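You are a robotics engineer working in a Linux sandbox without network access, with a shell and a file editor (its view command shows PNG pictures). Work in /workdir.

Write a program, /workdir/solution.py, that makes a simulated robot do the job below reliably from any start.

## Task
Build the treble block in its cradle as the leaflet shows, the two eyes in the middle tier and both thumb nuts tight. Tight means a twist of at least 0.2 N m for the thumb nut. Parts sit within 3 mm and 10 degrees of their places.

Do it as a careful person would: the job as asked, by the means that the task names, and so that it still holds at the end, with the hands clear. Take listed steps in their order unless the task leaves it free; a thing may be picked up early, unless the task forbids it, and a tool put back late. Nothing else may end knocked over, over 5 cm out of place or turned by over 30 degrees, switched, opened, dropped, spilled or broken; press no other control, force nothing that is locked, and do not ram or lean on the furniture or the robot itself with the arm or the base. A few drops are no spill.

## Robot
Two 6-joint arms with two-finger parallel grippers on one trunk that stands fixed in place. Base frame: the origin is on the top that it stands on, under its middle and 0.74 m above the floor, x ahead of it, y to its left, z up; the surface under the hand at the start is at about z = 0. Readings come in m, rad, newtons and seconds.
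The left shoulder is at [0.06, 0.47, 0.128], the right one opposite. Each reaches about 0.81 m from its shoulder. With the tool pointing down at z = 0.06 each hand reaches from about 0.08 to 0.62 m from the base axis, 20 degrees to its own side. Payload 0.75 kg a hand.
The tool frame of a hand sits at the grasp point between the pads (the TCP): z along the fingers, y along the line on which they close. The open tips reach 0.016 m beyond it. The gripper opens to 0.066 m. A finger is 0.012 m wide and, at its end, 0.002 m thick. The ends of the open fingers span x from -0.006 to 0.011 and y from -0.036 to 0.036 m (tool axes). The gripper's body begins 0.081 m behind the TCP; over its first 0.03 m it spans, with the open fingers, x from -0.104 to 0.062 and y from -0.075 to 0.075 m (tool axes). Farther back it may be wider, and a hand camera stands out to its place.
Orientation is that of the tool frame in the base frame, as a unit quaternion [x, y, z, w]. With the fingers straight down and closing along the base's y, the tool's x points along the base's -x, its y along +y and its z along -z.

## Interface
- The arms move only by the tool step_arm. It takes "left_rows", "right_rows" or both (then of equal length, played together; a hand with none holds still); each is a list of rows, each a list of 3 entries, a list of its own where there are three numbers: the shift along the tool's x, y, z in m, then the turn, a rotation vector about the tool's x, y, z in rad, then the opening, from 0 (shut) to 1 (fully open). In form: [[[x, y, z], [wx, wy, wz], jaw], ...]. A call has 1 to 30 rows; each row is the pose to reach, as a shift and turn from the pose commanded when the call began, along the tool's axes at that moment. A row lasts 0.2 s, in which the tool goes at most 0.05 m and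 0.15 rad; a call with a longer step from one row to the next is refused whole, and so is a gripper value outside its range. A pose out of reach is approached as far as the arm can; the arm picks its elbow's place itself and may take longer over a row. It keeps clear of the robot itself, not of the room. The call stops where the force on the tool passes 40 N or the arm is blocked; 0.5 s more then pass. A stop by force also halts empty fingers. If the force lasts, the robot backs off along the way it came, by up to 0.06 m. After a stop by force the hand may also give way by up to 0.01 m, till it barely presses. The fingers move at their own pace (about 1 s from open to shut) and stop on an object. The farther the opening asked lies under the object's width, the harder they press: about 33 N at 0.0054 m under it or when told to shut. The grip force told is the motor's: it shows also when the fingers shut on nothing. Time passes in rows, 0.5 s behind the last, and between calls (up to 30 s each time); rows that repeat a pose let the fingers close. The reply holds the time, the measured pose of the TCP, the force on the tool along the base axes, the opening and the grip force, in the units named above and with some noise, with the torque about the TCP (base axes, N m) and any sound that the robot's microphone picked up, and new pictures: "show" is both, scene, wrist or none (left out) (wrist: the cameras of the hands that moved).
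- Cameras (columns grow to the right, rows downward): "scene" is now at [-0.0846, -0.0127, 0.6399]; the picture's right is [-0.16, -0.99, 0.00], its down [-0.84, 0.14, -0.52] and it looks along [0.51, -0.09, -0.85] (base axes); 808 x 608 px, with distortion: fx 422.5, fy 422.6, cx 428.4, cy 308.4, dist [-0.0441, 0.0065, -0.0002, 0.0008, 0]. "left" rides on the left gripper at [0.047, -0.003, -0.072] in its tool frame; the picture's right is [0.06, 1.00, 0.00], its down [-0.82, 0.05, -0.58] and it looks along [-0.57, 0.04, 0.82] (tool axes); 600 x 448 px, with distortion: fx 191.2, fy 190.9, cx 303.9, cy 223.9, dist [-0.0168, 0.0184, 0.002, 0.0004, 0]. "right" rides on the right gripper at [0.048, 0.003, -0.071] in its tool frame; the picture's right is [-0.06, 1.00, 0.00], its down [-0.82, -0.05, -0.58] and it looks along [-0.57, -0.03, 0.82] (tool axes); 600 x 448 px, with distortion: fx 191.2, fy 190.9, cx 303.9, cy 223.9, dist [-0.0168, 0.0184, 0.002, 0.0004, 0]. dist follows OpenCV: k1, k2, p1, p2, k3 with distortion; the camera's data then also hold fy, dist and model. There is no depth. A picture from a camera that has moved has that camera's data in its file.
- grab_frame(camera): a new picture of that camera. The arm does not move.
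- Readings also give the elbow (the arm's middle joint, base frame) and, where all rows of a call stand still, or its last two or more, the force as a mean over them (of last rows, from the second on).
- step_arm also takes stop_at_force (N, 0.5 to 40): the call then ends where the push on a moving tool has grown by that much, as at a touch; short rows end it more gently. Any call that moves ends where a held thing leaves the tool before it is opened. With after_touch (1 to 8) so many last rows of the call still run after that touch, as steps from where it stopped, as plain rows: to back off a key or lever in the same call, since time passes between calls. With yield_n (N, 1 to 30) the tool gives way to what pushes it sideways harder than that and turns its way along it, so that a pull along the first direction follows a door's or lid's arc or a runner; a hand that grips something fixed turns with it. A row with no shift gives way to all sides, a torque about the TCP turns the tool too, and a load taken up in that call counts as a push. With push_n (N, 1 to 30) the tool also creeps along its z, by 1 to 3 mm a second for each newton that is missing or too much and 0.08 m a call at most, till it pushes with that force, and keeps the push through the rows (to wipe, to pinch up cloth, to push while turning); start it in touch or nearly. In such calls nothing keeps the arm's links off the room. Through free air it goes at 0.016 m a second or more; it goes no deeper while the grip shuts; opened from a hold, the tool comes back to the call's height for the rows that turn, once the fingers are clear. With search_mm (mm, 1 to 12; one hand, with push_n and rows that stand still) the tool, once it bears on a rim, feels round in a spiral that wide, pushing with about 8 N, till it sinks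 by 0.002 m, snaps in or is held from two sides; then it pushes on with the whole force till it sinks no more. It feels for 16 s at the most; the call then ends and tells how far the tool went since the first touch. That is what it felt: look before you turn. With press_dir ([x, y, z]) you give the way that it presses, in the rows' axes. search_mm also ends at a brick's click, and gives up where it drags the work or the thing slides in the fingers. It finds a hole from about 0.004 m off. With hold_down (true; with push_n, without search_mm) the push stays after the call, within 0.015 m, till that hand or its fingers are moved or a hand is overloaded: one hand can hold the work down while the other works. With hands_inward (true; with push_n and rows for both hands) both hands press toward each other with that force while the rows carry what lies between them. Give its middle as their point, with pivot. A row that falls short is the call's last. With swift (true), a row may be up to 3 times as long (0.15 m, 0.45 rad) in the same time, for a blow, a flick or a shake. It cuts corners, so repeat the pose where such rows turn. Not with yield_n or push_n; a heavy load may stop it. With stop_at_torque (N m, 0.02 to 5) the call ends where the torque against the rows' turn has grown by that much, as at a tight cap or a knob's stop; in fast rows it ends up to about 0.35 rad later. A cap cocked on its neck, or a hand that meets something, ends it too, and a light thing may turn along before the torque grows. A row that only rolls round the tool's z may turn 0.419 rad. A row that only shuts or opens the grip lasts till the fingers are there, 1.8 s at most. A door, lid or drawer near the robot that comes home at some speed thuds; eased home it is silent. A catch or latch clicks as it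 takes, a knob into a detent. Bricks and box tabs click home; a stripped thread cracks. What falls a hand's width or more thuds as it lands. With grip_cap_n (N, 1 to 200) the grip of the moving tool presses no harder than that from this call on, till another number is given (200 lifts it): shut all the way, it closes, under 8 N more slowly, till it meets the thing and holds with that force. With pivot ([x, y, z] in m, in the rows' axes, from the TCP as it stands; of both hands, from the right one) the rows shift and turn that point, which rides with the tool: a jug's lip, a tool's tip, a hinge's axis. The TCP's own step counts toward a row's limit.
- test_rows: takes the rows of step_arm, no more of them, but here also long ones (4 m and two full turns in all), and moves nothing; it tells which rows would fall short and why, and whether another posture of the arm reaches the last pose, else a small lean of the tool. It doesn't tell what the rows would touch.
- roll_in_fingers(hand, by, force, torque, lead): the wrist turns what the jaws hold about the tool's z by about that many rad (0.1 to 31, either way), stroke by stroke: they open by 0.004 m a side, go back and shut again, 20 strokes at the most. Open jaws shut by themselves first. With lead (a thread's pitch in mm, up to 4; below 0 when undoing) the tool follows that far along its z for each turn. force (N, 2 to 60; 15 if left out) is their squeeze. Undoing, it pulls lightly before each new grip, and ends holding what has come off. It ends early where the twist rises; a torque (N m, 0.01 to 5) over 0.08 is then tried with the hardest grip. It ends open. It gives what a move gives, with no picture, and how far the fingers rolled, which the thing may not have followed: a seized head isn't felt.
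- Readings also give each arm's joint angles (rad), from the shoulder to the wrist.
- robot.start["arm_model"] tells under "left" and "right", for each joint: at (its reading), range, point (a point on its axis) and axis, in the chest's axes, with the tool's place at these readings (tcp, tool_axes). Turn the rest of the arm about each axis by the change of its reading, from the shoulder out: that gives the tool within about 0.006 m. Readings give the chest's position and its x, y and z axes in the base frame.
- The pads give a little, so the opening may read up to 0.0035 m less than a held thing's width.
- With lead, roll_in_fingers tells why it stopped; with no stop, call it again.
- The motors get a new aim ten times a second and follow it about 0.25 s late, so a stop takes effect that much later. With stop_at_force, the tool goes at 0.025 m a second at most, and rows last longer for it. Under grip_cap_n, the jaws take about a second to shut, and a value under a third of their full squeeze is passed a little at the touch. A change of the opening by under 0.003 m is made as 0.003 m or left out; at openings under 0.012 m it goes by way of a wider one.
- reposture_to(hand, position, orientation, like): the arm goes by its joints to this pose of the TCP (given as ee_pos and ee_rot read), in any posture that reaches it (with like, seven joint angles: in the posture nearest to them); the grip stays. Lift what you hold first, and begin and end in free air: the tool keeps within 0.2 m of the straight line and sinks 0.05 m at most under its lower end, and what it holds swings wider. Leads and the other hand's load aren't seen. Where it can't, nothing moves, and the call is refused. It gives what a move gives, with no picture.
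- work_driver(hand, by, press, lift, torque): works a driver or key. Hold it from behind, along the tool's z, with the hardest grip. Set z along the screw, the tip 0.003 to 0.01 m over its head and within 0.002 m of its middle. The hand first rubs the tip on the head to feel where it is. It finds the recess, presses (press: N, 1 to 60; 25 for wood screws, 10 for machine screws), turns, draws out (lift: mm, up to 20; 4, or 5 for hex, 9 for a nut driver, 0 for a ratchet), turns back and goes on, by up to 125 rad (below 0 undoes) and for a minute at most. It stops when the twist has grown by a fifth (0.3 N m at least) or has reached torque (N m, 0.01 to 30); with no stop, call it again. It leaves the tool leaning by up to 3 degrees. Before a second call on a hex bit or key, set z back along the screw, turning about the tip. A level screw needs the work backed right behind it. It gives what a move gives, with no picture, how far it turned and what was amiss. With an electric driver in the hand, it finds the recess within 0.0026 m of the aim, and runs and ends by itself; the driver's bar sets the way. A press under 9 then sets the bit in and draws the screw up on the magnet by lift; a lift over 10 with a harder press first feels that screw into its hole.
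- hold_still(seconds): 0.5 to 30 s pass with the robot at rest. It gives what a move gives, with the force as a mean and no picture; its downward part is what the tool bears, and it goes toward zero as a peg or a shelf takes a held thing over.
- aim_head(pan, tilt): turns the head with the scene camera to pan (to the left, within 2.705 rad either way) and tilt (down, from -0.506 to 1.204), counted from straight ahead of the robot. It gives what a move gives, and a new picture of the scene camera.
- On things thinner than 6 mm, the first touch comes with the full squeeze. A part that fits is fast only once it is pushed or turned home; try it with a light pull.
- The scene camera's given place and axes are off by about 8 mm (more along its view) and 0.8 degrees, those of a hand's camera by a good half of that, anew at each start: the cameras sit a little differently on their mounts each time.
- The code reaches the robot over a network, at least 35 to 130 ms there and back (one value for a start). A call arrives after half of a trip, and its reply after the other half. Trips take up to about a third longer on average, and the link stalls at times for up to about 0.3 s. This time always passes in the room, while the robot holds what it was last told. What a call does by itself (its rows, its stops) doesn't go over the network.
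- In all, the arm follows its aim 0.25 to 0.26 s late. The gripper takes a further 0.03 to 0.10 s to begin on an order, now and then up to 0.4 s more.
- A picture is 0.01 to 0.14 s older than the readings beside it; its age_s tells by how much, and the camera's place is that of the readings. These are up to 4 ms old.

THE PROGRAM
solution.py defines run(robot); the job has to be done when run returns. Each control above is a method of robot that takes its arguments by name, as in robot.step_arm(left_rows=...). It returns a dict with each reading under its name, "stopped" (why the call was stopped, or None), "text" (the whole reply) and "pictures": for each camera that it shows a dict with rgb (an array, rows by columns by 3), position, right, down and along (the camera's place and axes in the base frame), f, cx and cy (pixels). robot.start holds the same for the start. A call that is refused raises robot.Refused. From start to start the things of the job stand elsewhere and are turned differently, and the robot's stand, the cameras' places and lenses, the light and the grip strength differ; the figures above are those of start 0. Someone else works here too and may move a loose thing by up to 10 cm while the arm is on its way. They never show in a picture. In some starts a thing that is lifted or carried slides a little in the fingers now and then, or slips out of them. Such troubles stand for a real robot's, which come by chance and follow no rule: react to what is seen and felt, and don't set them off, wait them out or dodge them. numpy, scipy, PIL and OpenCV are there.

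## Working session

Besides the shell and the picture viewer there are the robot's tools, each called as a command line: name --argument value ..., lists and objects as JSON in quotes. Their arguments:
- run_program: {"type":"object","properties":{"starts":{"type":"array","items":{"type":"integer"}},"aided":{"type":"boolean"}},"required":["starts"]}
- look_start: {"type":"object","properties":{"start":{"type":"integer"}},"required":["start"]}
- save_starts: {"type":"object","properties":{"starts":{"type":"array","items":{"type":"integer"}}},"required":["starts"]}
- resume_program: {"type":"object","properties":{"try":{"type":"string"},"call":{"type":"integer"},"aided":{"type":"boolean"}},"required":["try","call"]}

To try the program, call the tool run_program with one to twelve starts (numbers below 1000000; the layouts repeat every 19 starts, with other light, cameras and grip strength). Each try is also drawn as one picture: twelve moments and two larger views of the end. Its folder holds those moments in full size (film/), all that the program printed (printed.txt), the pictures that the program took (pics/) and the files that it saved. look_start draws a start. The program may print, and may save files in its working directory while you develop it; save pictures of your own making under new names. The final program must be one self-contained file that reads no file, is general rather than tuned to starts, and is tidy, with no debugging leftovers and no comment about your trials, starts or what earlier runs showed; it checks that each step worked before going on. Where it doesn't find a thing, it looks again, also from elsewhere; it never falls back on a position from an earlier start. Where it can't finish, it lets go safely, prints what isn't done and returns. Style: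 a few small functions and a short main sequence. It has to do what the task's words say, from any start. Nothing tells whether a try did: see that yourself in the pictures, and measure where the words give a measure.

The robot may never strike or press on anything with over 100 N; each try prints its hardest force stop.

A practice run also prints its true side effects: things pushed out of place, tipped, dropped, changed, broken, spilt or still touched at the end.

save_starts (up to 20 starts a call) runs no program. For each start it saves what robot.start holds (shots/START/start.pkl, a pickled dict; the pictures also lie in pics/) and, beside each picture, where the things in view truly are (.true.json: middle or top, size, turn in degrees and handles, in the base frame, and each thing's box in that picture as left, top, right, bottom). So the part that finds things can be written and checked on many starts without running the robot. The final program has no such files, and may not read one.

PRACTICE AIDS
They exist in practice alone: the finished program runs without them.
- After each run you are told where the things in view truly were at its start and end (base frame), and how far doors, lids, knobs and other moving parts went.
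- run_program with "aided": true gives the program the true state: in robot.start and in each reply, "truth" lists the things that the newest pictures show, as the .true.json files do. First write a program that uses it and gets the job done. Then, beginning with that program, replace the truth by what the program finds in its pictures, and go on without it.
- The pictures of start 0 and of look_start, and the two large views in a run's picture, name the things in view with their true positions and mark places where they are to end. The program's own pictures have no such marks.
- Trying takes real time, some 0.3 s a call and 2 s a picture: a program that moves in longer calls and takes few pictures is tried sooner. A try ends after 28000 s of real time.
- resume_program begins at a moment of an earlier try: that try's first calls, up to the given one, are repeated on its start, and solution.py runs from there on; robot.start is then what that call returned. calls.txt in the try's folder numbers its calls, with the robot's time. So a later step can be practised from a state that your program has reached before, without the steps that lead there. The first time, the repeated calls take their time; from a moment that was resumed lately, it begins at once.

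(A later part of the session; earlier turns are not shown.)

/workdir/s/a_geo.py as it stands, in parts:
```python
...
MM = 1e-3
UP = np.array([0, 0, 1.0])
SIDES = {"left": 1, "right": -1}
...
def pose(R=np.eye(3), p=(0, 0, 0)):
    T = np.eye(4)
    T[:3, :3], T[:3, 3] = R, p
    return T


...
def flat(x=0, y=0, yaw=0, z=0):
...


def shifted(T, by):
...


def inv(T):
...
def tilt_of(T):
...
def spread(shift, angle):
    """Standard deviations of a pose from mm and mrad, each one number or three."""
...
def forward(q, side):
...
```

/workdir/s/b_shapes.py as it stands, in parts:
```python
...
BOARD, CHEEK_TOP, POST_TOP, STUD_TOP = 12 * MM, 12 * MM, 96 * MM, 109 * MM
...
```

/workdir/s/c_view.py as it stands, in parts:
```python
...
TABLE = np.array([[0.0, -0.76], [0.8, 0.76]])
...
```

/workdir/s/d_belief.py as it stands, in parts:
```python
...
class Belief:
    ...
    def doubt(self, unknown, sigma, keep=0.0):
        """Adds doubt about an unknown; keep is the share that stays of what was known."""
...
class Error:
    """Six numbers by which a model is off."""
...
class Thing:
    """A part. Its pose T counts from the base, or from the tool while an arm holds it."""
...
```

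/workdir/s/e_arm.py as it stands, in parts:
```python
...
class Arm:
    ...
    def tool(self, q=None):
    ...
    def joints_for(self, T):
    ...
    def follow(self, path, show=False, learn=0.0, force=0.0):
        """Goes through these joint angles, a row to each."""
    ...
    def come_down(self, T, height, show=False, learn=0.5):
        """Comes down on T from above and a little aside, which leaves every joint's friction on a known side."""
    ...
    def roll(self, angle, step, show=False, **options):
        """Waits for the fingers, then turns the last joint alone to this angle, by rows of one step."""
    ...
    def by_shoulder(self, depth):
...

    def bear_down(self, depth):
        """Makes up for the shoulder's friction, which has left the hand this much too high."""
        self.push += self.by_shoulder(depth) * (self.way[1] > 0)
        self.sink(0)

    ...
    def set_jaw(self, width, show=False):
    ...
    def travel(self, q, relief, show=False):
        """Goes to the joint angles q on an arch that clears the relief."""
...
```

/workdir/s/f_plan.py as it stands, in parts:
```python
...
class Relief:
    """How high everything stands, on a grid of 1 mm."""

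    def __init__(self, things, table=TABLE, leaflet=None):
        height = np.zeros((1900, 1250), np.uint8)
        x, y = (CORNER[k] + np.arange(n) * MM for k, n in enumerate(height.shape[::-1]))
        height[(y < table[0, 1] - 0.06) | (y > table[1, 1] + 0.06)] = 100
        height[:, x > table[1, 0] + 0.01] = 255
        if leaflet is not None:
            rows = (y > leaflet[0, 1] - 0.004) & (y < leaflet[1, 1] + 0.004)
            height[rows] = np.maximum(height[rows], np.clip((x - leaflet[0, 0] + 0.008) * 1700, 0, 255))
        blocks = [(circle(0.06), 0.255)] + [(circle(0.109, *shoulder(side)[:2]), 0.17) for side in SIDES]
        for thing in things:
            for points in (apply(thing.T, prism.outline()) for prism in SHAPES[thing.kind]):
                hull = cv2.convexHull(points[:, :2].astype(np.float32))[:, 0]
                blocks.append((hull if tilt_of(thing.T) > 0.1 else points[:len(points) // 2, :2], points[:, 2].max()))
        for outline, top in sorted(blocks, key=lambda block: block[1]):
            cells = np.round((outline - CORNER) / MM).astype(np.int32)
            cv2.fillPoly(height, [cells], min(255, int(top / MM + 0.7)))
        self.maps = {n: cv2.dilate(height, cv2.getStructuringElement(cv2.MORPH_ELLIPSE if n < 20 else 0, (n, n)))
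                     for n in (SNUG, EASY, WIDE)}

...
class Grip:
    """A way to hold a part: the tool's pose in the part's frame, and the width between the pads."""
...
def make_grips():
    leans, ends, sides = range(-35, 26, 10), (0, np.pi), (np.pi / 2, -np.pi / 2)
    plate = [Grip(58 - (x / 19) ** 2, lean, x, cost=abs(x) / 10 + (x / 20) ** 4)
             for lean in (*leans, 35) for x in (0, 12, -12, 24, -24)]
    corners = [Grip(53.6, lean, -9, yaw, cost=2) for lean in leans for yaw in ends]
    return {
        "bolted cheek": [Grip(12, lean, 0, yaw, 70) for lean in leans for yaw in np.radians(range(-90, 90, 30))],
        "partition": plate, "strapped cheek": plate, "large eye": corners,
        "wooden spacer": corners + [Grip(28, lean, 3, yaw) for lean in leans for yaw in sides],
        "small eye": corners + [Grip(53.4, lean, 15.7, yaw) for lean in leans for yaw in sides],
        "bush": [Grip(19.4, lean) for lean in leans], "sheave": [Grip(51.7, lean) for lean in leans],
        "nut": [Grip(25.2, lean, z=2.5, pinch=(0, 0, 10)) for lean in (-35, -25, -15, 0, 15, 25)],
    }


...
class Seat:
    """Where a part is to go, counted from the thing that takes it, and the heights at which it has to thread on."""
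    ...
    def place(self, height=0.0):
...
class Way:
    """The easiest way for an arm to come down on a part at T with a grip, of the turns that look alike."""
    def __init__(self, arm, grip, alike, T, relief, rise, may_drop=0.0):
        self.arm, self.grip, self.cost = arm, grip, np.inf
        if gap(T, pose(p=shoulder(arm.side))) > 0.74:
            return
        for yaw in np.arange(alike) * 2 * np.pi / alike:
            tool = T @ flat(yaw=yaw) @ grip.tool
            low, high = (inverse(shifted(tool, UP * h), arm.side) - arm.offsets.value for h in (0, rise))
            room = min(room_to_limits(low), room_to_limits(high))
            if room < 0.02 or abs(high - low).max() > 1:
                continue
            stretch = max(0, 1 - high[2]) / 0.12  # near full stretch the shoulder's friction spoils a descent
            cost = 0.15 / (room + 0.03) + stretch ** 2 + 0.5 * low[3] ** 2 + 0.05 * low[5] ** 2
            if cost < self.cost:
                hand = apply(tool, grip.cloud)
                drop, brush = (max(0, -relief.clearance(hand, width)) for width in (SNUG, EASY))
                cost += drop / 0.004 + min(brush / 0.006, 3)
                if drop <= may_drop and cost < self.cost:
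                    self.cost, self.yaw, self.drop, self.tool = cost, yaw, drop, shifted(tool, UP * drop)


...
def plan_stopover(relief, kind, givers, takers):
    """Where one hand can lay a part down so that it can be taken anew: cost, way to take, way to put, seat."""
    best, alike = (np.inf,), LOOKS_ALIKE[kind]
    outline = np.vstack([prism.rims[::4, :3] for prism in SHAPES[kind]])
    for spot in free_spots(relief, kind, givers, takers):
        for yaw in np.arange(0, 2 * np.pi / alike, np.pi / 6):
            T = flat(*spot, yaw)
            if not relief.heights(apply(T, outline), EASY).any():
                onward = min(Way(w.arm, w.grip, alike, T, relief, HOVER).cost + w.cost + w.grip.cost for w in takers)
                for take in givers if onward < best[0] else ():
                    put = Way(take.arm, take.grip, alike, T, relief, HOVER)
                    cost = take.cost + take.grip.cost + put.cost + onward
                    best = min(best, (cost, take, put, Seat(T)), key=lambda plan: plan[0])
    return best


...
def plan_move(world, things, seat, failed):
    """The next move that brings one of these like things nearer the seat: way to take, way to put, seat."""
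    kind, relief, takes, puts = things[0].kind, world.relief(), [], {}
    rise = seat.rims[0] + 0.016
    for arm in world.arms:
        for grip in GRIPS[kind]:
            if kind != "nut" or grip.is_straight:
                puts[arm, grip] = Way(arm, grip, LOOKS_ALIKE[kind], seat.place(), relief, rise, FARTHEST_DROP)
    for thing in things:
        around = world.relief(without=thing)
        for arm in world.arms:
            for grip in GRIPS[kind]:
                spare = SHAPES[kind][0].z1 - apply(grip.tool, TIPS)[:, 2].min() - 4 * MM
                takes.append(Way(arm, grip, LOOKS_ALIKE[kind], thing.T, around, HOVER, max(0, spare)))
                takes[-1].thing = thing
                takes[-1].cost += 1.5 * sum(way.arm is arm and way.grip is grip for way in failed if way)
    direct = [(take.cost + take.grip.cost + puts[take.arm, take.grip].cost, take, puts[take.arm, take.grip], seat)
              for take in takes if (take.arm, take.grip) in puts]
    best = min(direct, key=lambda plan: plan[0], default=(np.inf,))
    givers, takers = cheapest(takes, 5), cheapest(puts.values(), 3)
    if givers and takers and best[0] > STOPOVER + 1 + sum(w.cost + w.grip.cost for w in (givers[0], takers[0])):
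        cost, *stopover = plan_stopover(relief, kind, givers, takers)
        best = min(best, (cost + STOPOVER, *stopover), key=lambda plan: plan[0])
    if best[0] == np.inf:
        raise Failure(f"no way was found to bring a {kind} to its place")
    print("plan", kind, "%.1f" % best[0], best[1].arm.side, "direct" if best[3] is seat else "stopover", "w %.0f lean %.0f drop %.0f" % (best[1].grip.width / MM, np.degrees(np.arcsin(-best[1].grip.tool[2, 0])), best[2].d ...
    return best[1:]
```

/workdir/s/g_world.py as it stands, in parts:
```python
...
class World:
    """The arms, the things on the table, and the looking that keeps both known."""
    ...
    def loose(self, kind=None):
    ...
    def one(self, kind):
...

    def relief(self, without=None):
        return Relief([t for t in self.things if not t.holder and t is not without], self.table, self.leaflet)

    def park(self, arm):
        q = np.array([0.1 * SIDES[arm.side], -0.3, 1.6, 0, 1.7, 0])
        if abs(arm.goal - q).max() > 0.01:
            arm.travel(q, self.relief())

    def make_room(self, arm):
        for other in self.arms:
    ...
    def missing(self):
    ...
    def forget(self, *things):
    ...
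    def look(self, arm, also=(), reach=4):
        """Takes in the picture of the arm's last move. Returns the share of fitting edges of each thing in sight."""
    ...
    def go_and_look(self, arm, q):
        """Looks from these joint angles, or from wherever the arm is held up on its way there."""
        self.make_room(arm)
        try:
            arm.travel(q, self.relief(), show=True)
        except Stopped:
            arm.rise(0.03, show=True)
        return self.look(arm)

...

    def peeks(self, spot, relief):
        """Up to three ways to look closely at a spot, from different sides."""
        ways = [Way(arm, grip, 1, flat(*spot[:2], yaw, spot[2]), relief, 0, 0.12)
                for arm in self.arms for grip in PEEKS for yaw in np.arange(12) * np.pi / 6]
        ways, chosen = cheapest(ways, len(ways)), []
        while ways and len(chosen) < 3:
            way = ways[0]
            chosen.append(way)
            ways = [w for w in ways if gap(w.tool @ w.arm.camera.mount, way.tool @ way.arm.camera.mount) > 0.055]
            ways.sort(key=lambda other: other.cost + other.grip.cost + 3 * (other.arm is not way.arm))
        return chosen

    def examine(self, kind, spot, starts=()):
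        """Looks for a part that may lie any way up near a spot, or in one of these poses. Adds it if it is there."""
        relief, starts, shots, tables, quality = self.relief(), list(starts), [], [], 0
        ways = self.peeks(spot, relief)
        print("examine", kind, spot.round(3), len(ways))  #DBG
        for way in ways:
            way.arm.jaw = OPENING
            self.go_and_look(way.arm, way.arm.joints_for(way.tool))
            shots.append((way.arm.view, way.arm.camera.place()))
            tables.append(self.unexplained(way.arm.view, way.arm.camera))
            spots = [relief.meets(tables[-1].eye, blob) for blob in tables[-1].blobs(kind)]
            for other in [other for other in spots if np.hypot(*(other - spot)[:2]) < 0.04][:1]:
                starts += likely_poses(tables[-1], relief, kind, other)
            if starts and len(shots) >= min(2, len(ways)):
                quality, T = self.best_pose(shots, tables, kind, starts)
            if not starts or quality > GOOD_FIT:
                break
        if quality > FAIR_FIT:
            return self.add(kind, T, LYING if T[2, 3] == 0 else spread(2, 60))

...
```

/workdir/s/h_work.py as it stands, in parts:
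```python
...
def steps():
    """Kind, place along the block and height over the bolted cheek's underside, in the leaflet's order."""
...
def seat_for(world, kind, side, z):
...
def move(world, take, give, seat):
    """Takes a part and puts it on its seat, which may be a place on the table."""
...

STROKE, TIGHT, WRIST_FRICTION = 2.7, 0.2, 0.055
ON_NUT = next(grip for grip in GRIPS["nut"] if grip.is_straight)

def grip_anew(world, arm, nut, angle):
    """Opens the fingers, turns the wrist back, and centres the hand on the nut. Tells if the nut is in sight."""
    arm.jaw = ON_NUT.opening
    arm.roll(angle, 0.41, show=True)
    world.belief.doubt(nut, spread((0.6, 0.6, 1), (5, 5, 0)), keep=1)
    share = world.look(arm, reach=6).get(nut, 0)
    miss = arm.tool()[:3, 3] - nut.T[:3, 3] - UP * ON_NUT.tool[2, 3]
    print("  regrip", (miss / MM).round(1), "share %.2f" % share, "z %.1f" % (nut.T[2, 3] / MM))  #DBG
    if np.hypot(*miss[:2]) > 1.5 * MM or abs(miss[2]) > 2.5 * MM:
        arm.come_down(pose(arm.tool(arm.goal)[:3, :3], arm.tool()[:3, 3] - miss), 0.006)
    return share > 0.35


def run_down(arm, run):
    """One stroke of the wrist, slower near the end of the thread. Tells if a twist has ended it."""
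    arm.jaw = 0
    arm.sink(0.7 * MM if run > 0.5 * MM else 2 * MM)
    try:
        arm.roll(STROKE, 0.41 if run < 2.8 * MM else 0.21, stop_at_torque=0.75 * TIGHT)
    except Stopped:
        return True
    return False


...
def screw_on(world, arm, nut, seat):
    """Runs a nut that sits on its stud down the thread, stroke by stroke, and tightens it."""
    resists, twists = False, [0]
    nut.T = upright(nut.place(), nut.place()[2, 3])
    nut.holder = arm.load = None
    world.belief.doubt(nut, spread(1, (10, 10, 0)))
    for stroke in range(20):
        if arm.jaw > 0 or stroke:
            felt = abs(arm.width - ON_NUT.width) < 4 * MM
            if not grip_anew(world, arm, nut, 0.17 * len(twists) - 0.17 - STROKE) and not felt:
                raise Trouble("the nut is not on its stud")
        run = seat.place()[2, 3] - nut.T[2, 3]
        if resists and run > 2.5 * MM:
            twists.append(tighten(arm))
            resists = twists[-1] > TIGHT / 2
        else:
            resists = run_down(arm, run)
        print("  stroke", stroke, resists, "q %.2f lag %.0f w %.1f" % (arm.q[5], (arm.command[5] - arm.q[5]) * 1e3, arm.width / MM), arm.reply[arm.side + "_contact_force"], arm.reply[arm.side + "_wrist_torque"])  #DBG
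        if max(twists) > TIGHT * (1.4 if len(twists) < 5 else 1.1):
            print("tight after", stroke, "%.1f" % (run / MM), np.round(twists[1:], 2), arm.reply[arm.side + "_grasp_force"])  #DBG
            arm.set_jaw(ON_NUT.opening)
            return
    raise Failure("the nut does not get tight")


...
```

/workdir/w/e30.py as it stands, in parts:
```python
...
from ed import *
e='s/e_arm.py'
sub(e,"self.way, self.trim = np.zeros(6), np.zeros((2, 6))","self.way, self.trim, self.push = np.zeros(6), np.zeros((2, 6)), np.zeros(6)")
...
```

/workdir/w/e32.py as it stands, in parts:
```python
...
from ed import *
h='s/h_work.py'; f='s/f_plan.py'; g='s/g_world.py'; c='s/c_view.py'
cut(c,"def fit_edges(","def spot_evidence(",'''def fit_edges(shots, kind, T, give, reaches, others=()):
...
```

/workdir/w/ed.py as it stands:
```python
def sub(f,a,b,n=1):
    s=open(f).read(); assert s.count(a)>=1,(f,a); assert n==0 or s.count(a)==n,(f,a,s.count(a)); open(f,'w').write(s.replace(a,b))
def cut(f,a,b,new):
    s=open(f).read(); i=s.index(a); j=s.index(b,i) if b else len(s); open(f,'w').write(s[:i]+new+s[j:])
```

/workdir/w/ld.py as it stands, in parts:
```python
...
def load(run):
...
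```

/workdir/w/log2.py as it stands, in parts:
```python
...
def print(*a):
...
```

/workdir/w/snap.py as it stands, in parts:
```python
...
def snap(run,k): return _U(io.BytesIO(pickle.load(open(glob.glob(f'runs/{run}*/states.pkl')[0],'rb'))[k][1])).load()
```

View /workdir/w/b.png

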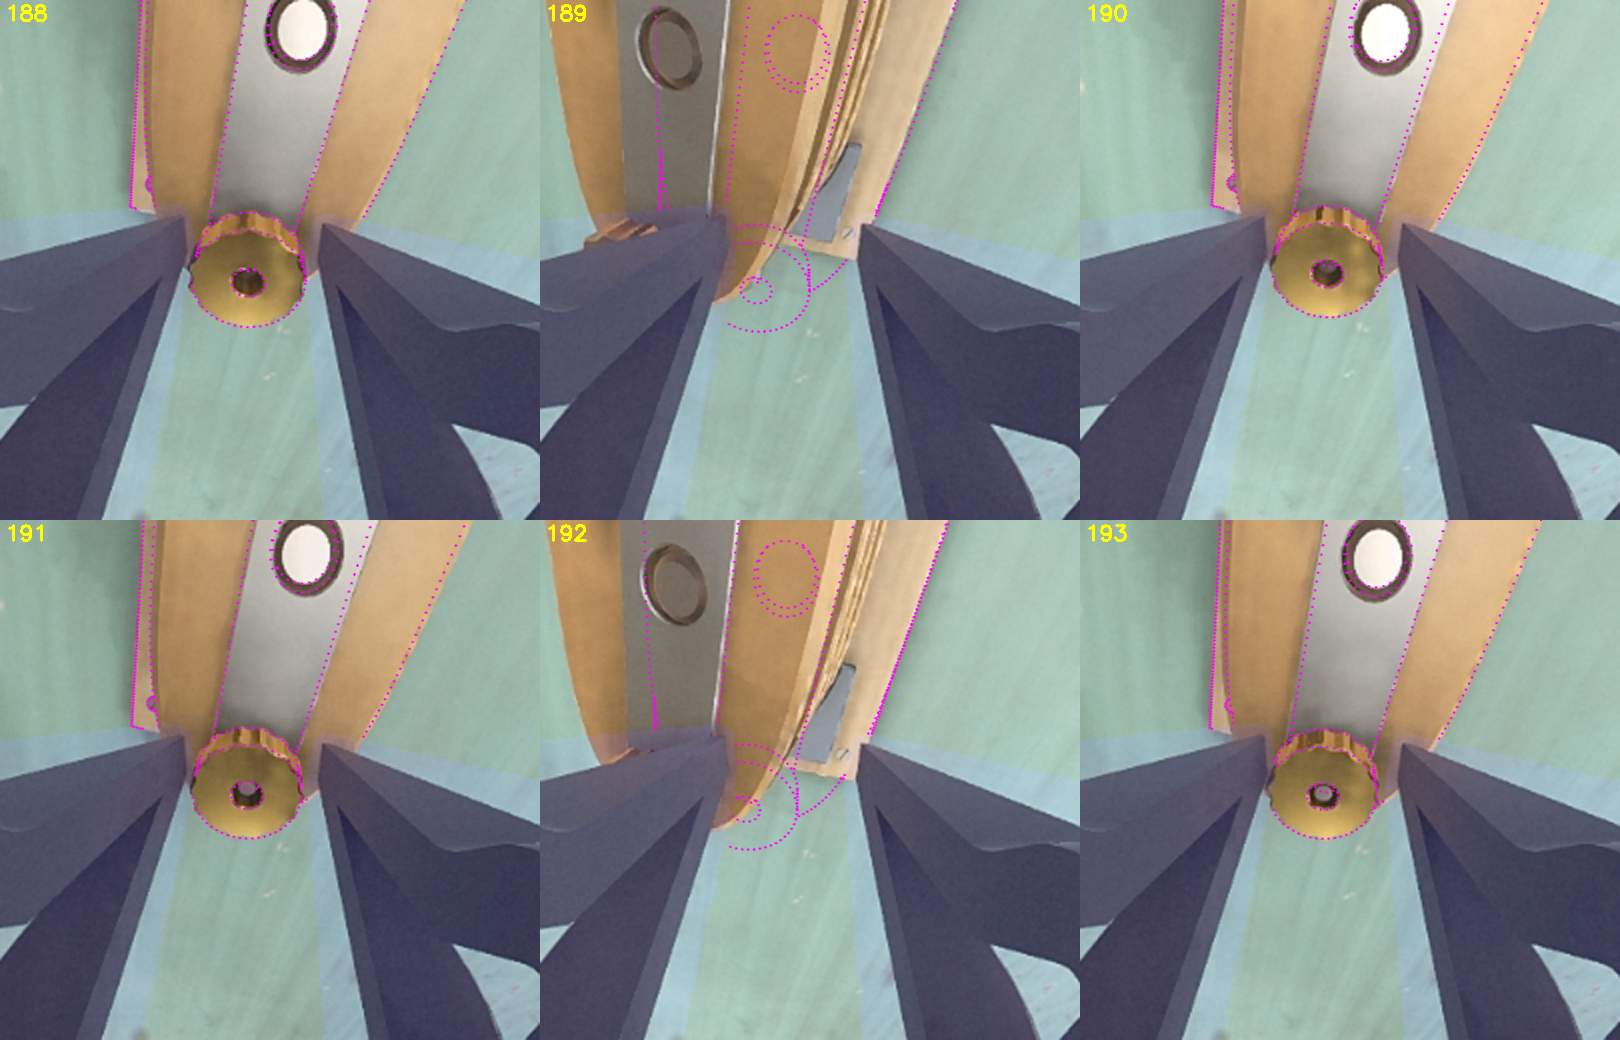

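View /workdir/w/a.png

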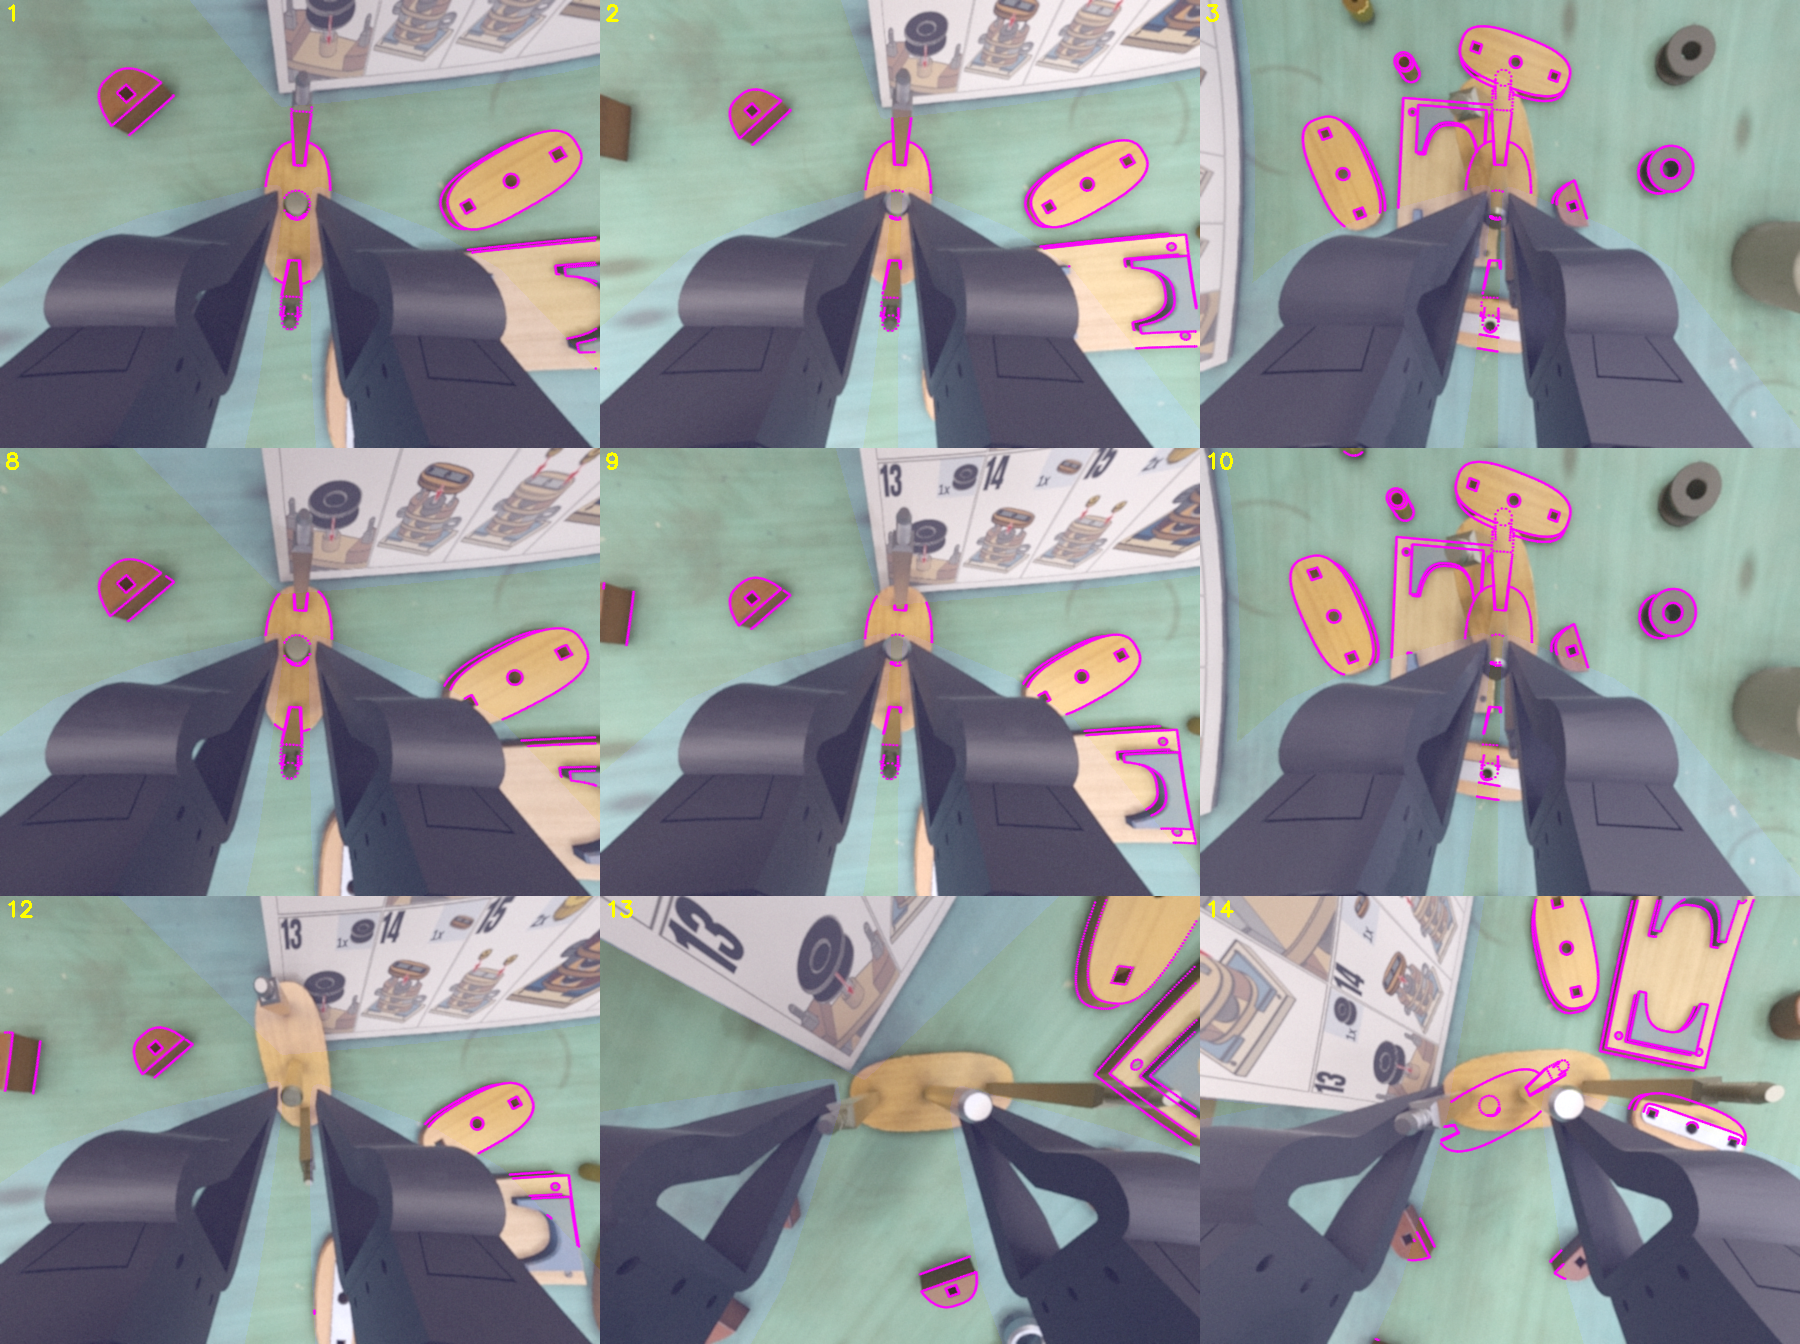

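```bash
cd /workdir && cp -r s /tmp/s_bak6 && python3 - <<'E'
import sys; sys.path.insert(0,'w')
from ed import *
# --- nut: roll back above the nut
cut('s/h_work.py','def grip_anew','def run_down','''def grip_anew(world, arm, nut, seat, angle):
    """Turns the wrist back above the nut, and comes down round it again. Tells if the nut is in sight."""
    arm.set_jaw(ON_NUT.opening)
    arm.nod_up(OVER_NUT)
    arm.roll(angle, 0.41, show=True)
    world.belief.doubt(nut, spread((0.6, 0.6, 1), (5, 5, 0)), keep=1)
    share = world.look(arm, reach=6).get(nut, 0)
    print("  above", ((arm.tool()[:3, 3] - nut.T[:3, 3] - UP * ON_NUT.tool[2, 3]) / MM).round(1), "share %.2f" % share, "z %.1f" % (nut.T[2, 3] / MM))  #DBG
    q = arm.joints_for(pose(seat.place()[:3, :3], nut.T[:3, 3]) @ ON_NUT.tool)
    T = arm.tool(np.r_[q[:5], angle])
    for height in (OVER_NUT, 6 * MM, 6 * MM):
        arm.come_down(T, height)
        miss = arm.tool()[:3, 3] - T[:3, 3]
        print("  regrip", (miss / MM).round(1))  #DBG
        if np.hypot(*miss[:2]) < 1.5 * MM and abs(miss[2]) < 2.5 * MM:
            break
    return share > 0.35


''')
sub('s/h_work.py','STROKE, TIGHT, WRIST_FRICTION = 2.7, 0.2, 0.055','STROKE, TIGHT, WRIST_FRICTION, OVER_NUT = 2.7, 0.2, 0.055, 13 * MM')
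sub('s/h_work.py','grip_anew(world, arm, nut, 0.17','grip_anew(world, arm, nut, seat, 0.17')
sub('s/e_arm.py','''    def bear_down(self, depth):''','''    def nod_up(self, height):
        self.follow(np.linspace(self.goal, self.goal - self.by_shoulder(height), 3)[1:])

    def bear_down(self, depth):''')
sub('s/f_plan.py','Grip(25.2, lean, z=2.5,','Grip(25.2, lean, z=3.5,')
# --- sway of the bolted cheek
sub('s/f_plan.py','''                    self.cost, self.yaw, self.drop, self.tool = cost, yaw, drop, shifted(tool, UP * drop)
''','''                    self.cost, self.yaw, self.drop, self.tool, self.q = cost, yaw, drop, shifted(tool, UP * drop), low


def effort(take, put):
    """The cost of a move. The bolted cheek swings in the fingers if it is made to lean on the way."""
    cost = take.cost + take.grip.cost + put.cost
    if take.thing.kind == "bolted cheek" and cost < np.inf:
        cost += 20 * tilt_of(forward((take.q + put.q) / 2, take.arm.side) @ inv(take.grip.tool)) ** 2
    return cost
''')
sub('s/f_plan.py','''                    cost = take.cost + take.grip.cost + put.cost + onward
                    best = min(best, (cost, take, put, Seat(T)), key=lambda plan: plan[0])
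''','''                    best = min(best, (effort(take, put) + onward, take, put, Seat(T)), key=lambda plan: plan[0])
''')
sub('s/f_plan.py','''    direct = [(take.cost + take.grip.cost + puts[take.arm, take.grip].cost, take, puts[take.arm, take.grip], seat)
              for take in takes if (take.arm, take.grip) in puts]
''','''    direct = [(effort(take, put), take, put, seat) for take in takes if (put := puts.get((take.arm, take.grip)))]
''')
# --- a lost bolted cheek may stand anywhere
sub('s/f_plan.py','''    def __init__(self, things, table=TABLE, leaflet=None):
        height = np.zeros((1900, 1250), np.uint8)
''','''    def __init__(self, things, table, leaflet, floor=0.0):
        self.floor, height = floor, np.zeros((1900, 1250), np.uint8)
''')
sub('s/f_plan.py','''        self.maps = {n: cv2''','''        height = np.maximum(height, np.uint8(floor / MM))
        self.maps = {n: cv2''')
sub('s/g_world.py','''    def relief(self, without=None):
        return Relief([t for t in self.things if not t.holder and t is not without], self.table, self.leaflet)
''','''    def relief(self, without=None, floor=0.0):
        return Relief([t for t in self.things if not t.holder and t is not without], self.table, self.leaflet, floor)

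    def obstacles(self):
        """The relief to keep clear of. While the tall bolted cheek is lost, it may stand anywhere."""
        return self.relief(floor=STUD_TOP + 0.012 if "bolted cheek" in self.missing() else 0.0)
''')
sub('s/g_world.py','''            arm.travel(q, self.relief())

''','''            arm.travel(q, self.obstacles())

''')
sub('s/g_world.py','''            arm.travel(q, self.relief(), show=True)
        except''','''            arm.travel(q, self.obstacles(), show=True)
        except''')
sub('s/g_world.py','''                arm.travel(q, self.relief(), show=True)
                self.drift''','''                arm.travel(q, self.obstacles(), show=True)
                self.drift''')
sub('s/g_world.py','''    def peeks(self, spot, relief):
        """Up to three ways to look closely at a spot, from different sides."""
        ways = [Way(arm, grip, 1, flat(*spot[:2], yaw, spot[2]), relief, 0, 0.12)
''','''    def peeks(self, spot):
        """Up to three ways to look closely at a spot, from different sides."""
        relief = self.obstacles()
        ways = [Way(arm, grip, 1, flat(*spot[:2], yaw, max(spot[2], relief.floor - 0.05)), relief, 0, 0.12)
''')
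sub('s/g_world.py','ways = self.peeks(spot, relief)','ways = self.peeks(spot)')
E
grep -n "Relief(" s/*.py w/*.py | head; ./mk; cat > w/t43.py <<'E'
"""bolted cheek plans + peeks for a lost cheek"""
from snap import *
import io,contextlib
class A:
    def __init__(s,side): s.side=side; s.offsets=Error(np.ones(6))
L=pickle.load(open('w/layouts.pkl','rb'))
for k in range(19):
    w=World.__new__(World); w.arms=[A(s) for s in SIDES]; w.things=[Thing(*t) for t in L[k]]
    c=w.one('cradle'); c.built=True; x,y=c.T[:2,3]; w.table=np.array([[0,y-.62],[x+.38,y+.62]]); w.leaflet=np.array([[x+.2+b,y+s,z] for b,z in((0,0),(.155,.26)) for s in(-.21,.21)])
    take,put,to=plan_move(w,w.loose('bolted cheek'),seat_for(w,*steps()[0]),[])
    print('   ',k,'q6 %.1f %.1f'%(take.q[5],put.q[5]),'sway %.2f'%max(tilt_of(forward(take.q+(put.q-take.q)*s,take.arm.side)@inv(take.grip.tool)) for s in np.linspace(0,1,9)))
w=snap('037_start132',0); take,put,to=plan_move(w,w.loose('bolted cheek'),seat_for(w,*steps()[0]),[]); print(take.q,put.q)
w.forget(w.one('bolted cheek'))
for s in ([.541,.113,.008],[.579,.111,.008],[.45,.05,.008]): print([(p.arm.side,p.tool[:3,3].round(3)) for p in w.peeks(np.array(s))])
E
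python3 w/t43.py 2>&1 | tail -45 | cut -c1-200
```

```text
s/g_world.py:51:        return Relief([t for t in self.things if not t.holder and t is not without], self.table, self.leaflet, floor)
plan bolted cheek 2.8 right direct w 12 lean 25 drop 0 take 0.3 put 0.4 [0.31 0.06]
    0 q6 -0.5 1.2 sway 0.12
plan bolted cheek 0.5 left direct w 12 lean -5 drop 0 take 0.3 put 0.2 [0.5  0.25]
    1 q6 -0.2 0.2 sway 0.00
plan bolted cheek 1.1 left direct w 12 lean -15 drop 0 take 0.3 put 0.5 [0.52 0.34]
    2 q6 0.9 2.1 sway 0.04
plan bolted cheek 1.9 left direct w 12 lean -25 drop 0 take 0.4 put 0.6 [0.55 0.39]
    3 q6 -1.6 -2.3 sway 0.03
plan bolted cheek 0.5 left direct w 12 lean -5 drop 0 take 0.2 put 0.2 [0.45 0.21]
    4 q6 0.5 -0.4 sway 0.01
plan bolted cheek 2.1 left direct w 12 lean -25 drop 0 take 0.7 put 0.6 [0.51 0.13]
    5 q6 -1.7 -2.3 sway 0.02
plan bolted cheek 3.1 left direct w 12 lean -35 drop 0 take 0.6 put 0.7 [0.54 0.24]
    6 q6 -1.7 -2.3 sway 0.02
plan bolted cheek 2.7 left direct w 12 lean -25 drop 0 take 0.3 put 0.6 [0.37 0.31]
    7 q6 -0.3 -2.3 sway 0.22
plan bolted cheek 1.1 left direct w 12 lean -15 drop 0 take 0.3 put 0.6 [0.38 0.2 ]
    8 q6 -1.2 -2.4 sway 0.05
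plan bolted cheek 1.3 left direct w 12 lean -15 drop 0 take 0.4 put 0.7 [0.45 0.16]
    9 q6 -1.2 -2.5 sway 0.06
plan bolted cheek 0.5 left direct w 12 lean -5 drop 0 take 0.2 put 0.2 [0.33 0.39]
    10 q6 0.6 -0.4 sway 0.01
plan bolted cheek 1.9 left direct w 12 lean -15 drop 0 take 0.3 put 0.7 [0.21 0.36]
    11 q6 0.1 -2.5 sway 0.20
plan bolted cheek 0.4 left direct w 12 lean -5 drop 0 take 0.2 put 0.3 [0.41 0.31]
    12 q6 0.1 -0.0 sway 0.00
plan bolted cheek 3.2 left direct w 12 lean -35 drop 0 take 0.6 put 0.7 [0.52 0.15]
    13 q6 -1.7 -2.3 sway 0.02
plan bolted cheek 1.5 right direct w 12 lean 15 drop 0 take 0.4 put 0.2 [0.25 0.08]
    14 q6 -0.2 0.4 sway 0.01
plan bolted cheek 1.5 left direct w 12 lean 15 drop 0 take 0.3 put 0.3 [0.5  0.15]
    15 q6 -0.8 0.8 sway 0.07
plan bolted cheek 3.1 left stopover w 12 lean -5 drop 0 take 0.2 put 0.2 [0.43 0.16]
    16 q6 -0.0 -0.3 sway 0.00
plan bolted cheek 2.0 left direct w 12 lean -25 drop 0 take 0.5 put 0.7 [0.41 0.1 ]
    17 q6 -2.1 -2.5 sway 0.00
plan bolted cheek 3.9 left stopover w 12 lean -15 drop 0 take 0.6 put 0.3 [0.5  0.12]
    18 q6 -2.5 -1.2 sway 0.05
plan bolted cheek 3.8 left stopover w 12 lean -15 drop 0 take 0.6 put 0.4 [0.5  0.12]
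[-0.586  0.603  1.174 -0.219  1.18  -2.453] [-1.22   0.538  1.286 -0.307  1.434 -1.167]
[('left', array([0.525, 0.113, 0.138]))]
[('left', array([0.571, 0.125, 0.138]))]
[('left', array([0.434, 0.05 , 0.138]))]
```

```bash
cd /workdir && python3 w/lk.py 037_start130 117 118 120 >/dev/null; cp w/a.png w/b.png; grep -n "L11[5-9]\]\|L12[0-7]\]" runs/037_start130/detail.txt | cut -c1-150; python3 w/calls.py 037_start130 310 320 | cut -c1-170
```

```text
198:[308 L115]   put [ -0.2   0.6  -0.5  -0.8  -0.1 -10.5] share 0.89
199:[309 L115]   STEP 13 bush
200:[309 L115] plan bush 1.9 right direct w 19 lean -25 drop 0 take 0.6 put 0.5 [ 0.62 -0.3 ]
201:[312 L116]   pick [-0.1 -0.3  1.2] share 0.88
202:[313 L117]   pick [ 0.1 -0.5 -0.3] share 0.84
203:[314 L117]   width 18.7 of 19.4 22.1
204:[315 L118] slid? bush 0.84 0.67 [ -0.2   0.    1.1  -0.  -20.3   0.1]
205:[315 L119] Trying again, as the bush has slipped
206:[320 L120] examine bush [ 0.619 -0.305  0.008] 2
207:[323 L122] fit bush 1.33 (array([ 0.619, -0.305,  0.   ]), 'tilt 0')
208:[323 L122] plan bush 2.1 right direct w 19 lean -15 drop 0 take 1.5 put 0.4 [ 0.62 -0.3 ]
209:[326 L123]   pick [-0.2  0.2  0. ] share 0.78
210:[327 L124]   pick [-0.5 -0.1 -0.4] share 0.63
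211:[328 L124]   width 19.0 of 19.4 22.3
212:[332 L127] slid? bush 0.72 0.56 [-0.4 -0.1  0.4  1.9 47.9  0.6]
310 r t1071 n30 last [-232.6 -190.    58.2] [-0.48  0.2   2.06] j0.42 | r 581.1 tan 162.0 z 114.1 q [0.168 0.623 1.091 0.365 1.147 2.196] F 4 0 7 w27.9
311 r t1072 n4 last [-17.4   0.3  36. ] [-0. -0.  0.] j0.42 | r 580.7 tan 162.0 z 73.9 q [0.168 0.654 1.173 0.386 1.04  2.152] F 4 -1 6 w27.9
312 r t1075 n12 last [-6.6  0.1 13.5] [-0. -0. -0.] j0.42 | r 581.0 tan 162.5 z 58.9 q [0.168 0.67  1.197 0.396 1.002 2.131] F 4 -0 5 w27.9
313 r t1079 n12 last [-17.5   0.5  36.9] [ 0. -0.  0.] j0.42 | r 581.2 tan 162.4 z 16.9 q [0.169 0.73  1.232 0.414 0.922 2.098] F 3 0 5 w27.9
314 r t1080 n3 last [0. 0. 0.] [0. 0. 0.] j0.00 | r 581.3 tan 162.7 z 16.7 q [0.168 0.73  1.234 0.421 0.922 2.093] F -5 1 5 w18.7
315 r t1082 n8 last [ 30.3   3.6 -53.5] [-0.04  0.04 -0.02] j0.00 | r 581.4 tan 162.8 z 46.4 q [0.168 0.688 1.21  0.405 0.977 2.121] F -1 -0 -10 w18.7
316 r t1084 n3 last [0. 0. 0.] [0. 0. 0.] j0.00 | r 581.8 tan 162.8 z 47.6 q [0.168 0.686 1.208 0.405 0.979 2.121] F 1 0 -9 w18.7
317 r t1088 n15 last [-13.8  -4.7  16.9] [ 0.04 -0.04  0.02] j0.00 | r 582.0 tan 161.8 z 57.8 q [0.168 0.674 1.192 0.391 1.002 2.145] F 5 -1 5 w18.7
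318 r t1091 n12 last [-16.5   0.3  34.4] [-0. -0. -0.] j0.00 | r 580.7 tan 162.3 z 18.2 q [0.169 0.728 1.232 0.415 0.927 2.101] F -1 0 4 w18.7
319 r t1092 n3 last [0. 0. 0.] [0. 0. 0.] j0.42 | r 580.8 tan 162.1 z 16.4 q [0.169 0.728 1.236 0.415 0.92  2.1  ] F 3 -1 6 w27.5
320 r t1094 n5 last [ 29.9   3.4 -53.3] [-0.04  0.04 -0.02] j0.42 | r 581.1 tan 163.0 z 48.2 q [0.168 0.688 1.199 0.401 0.991 2.131] F 1 1 -9 w27.5
```

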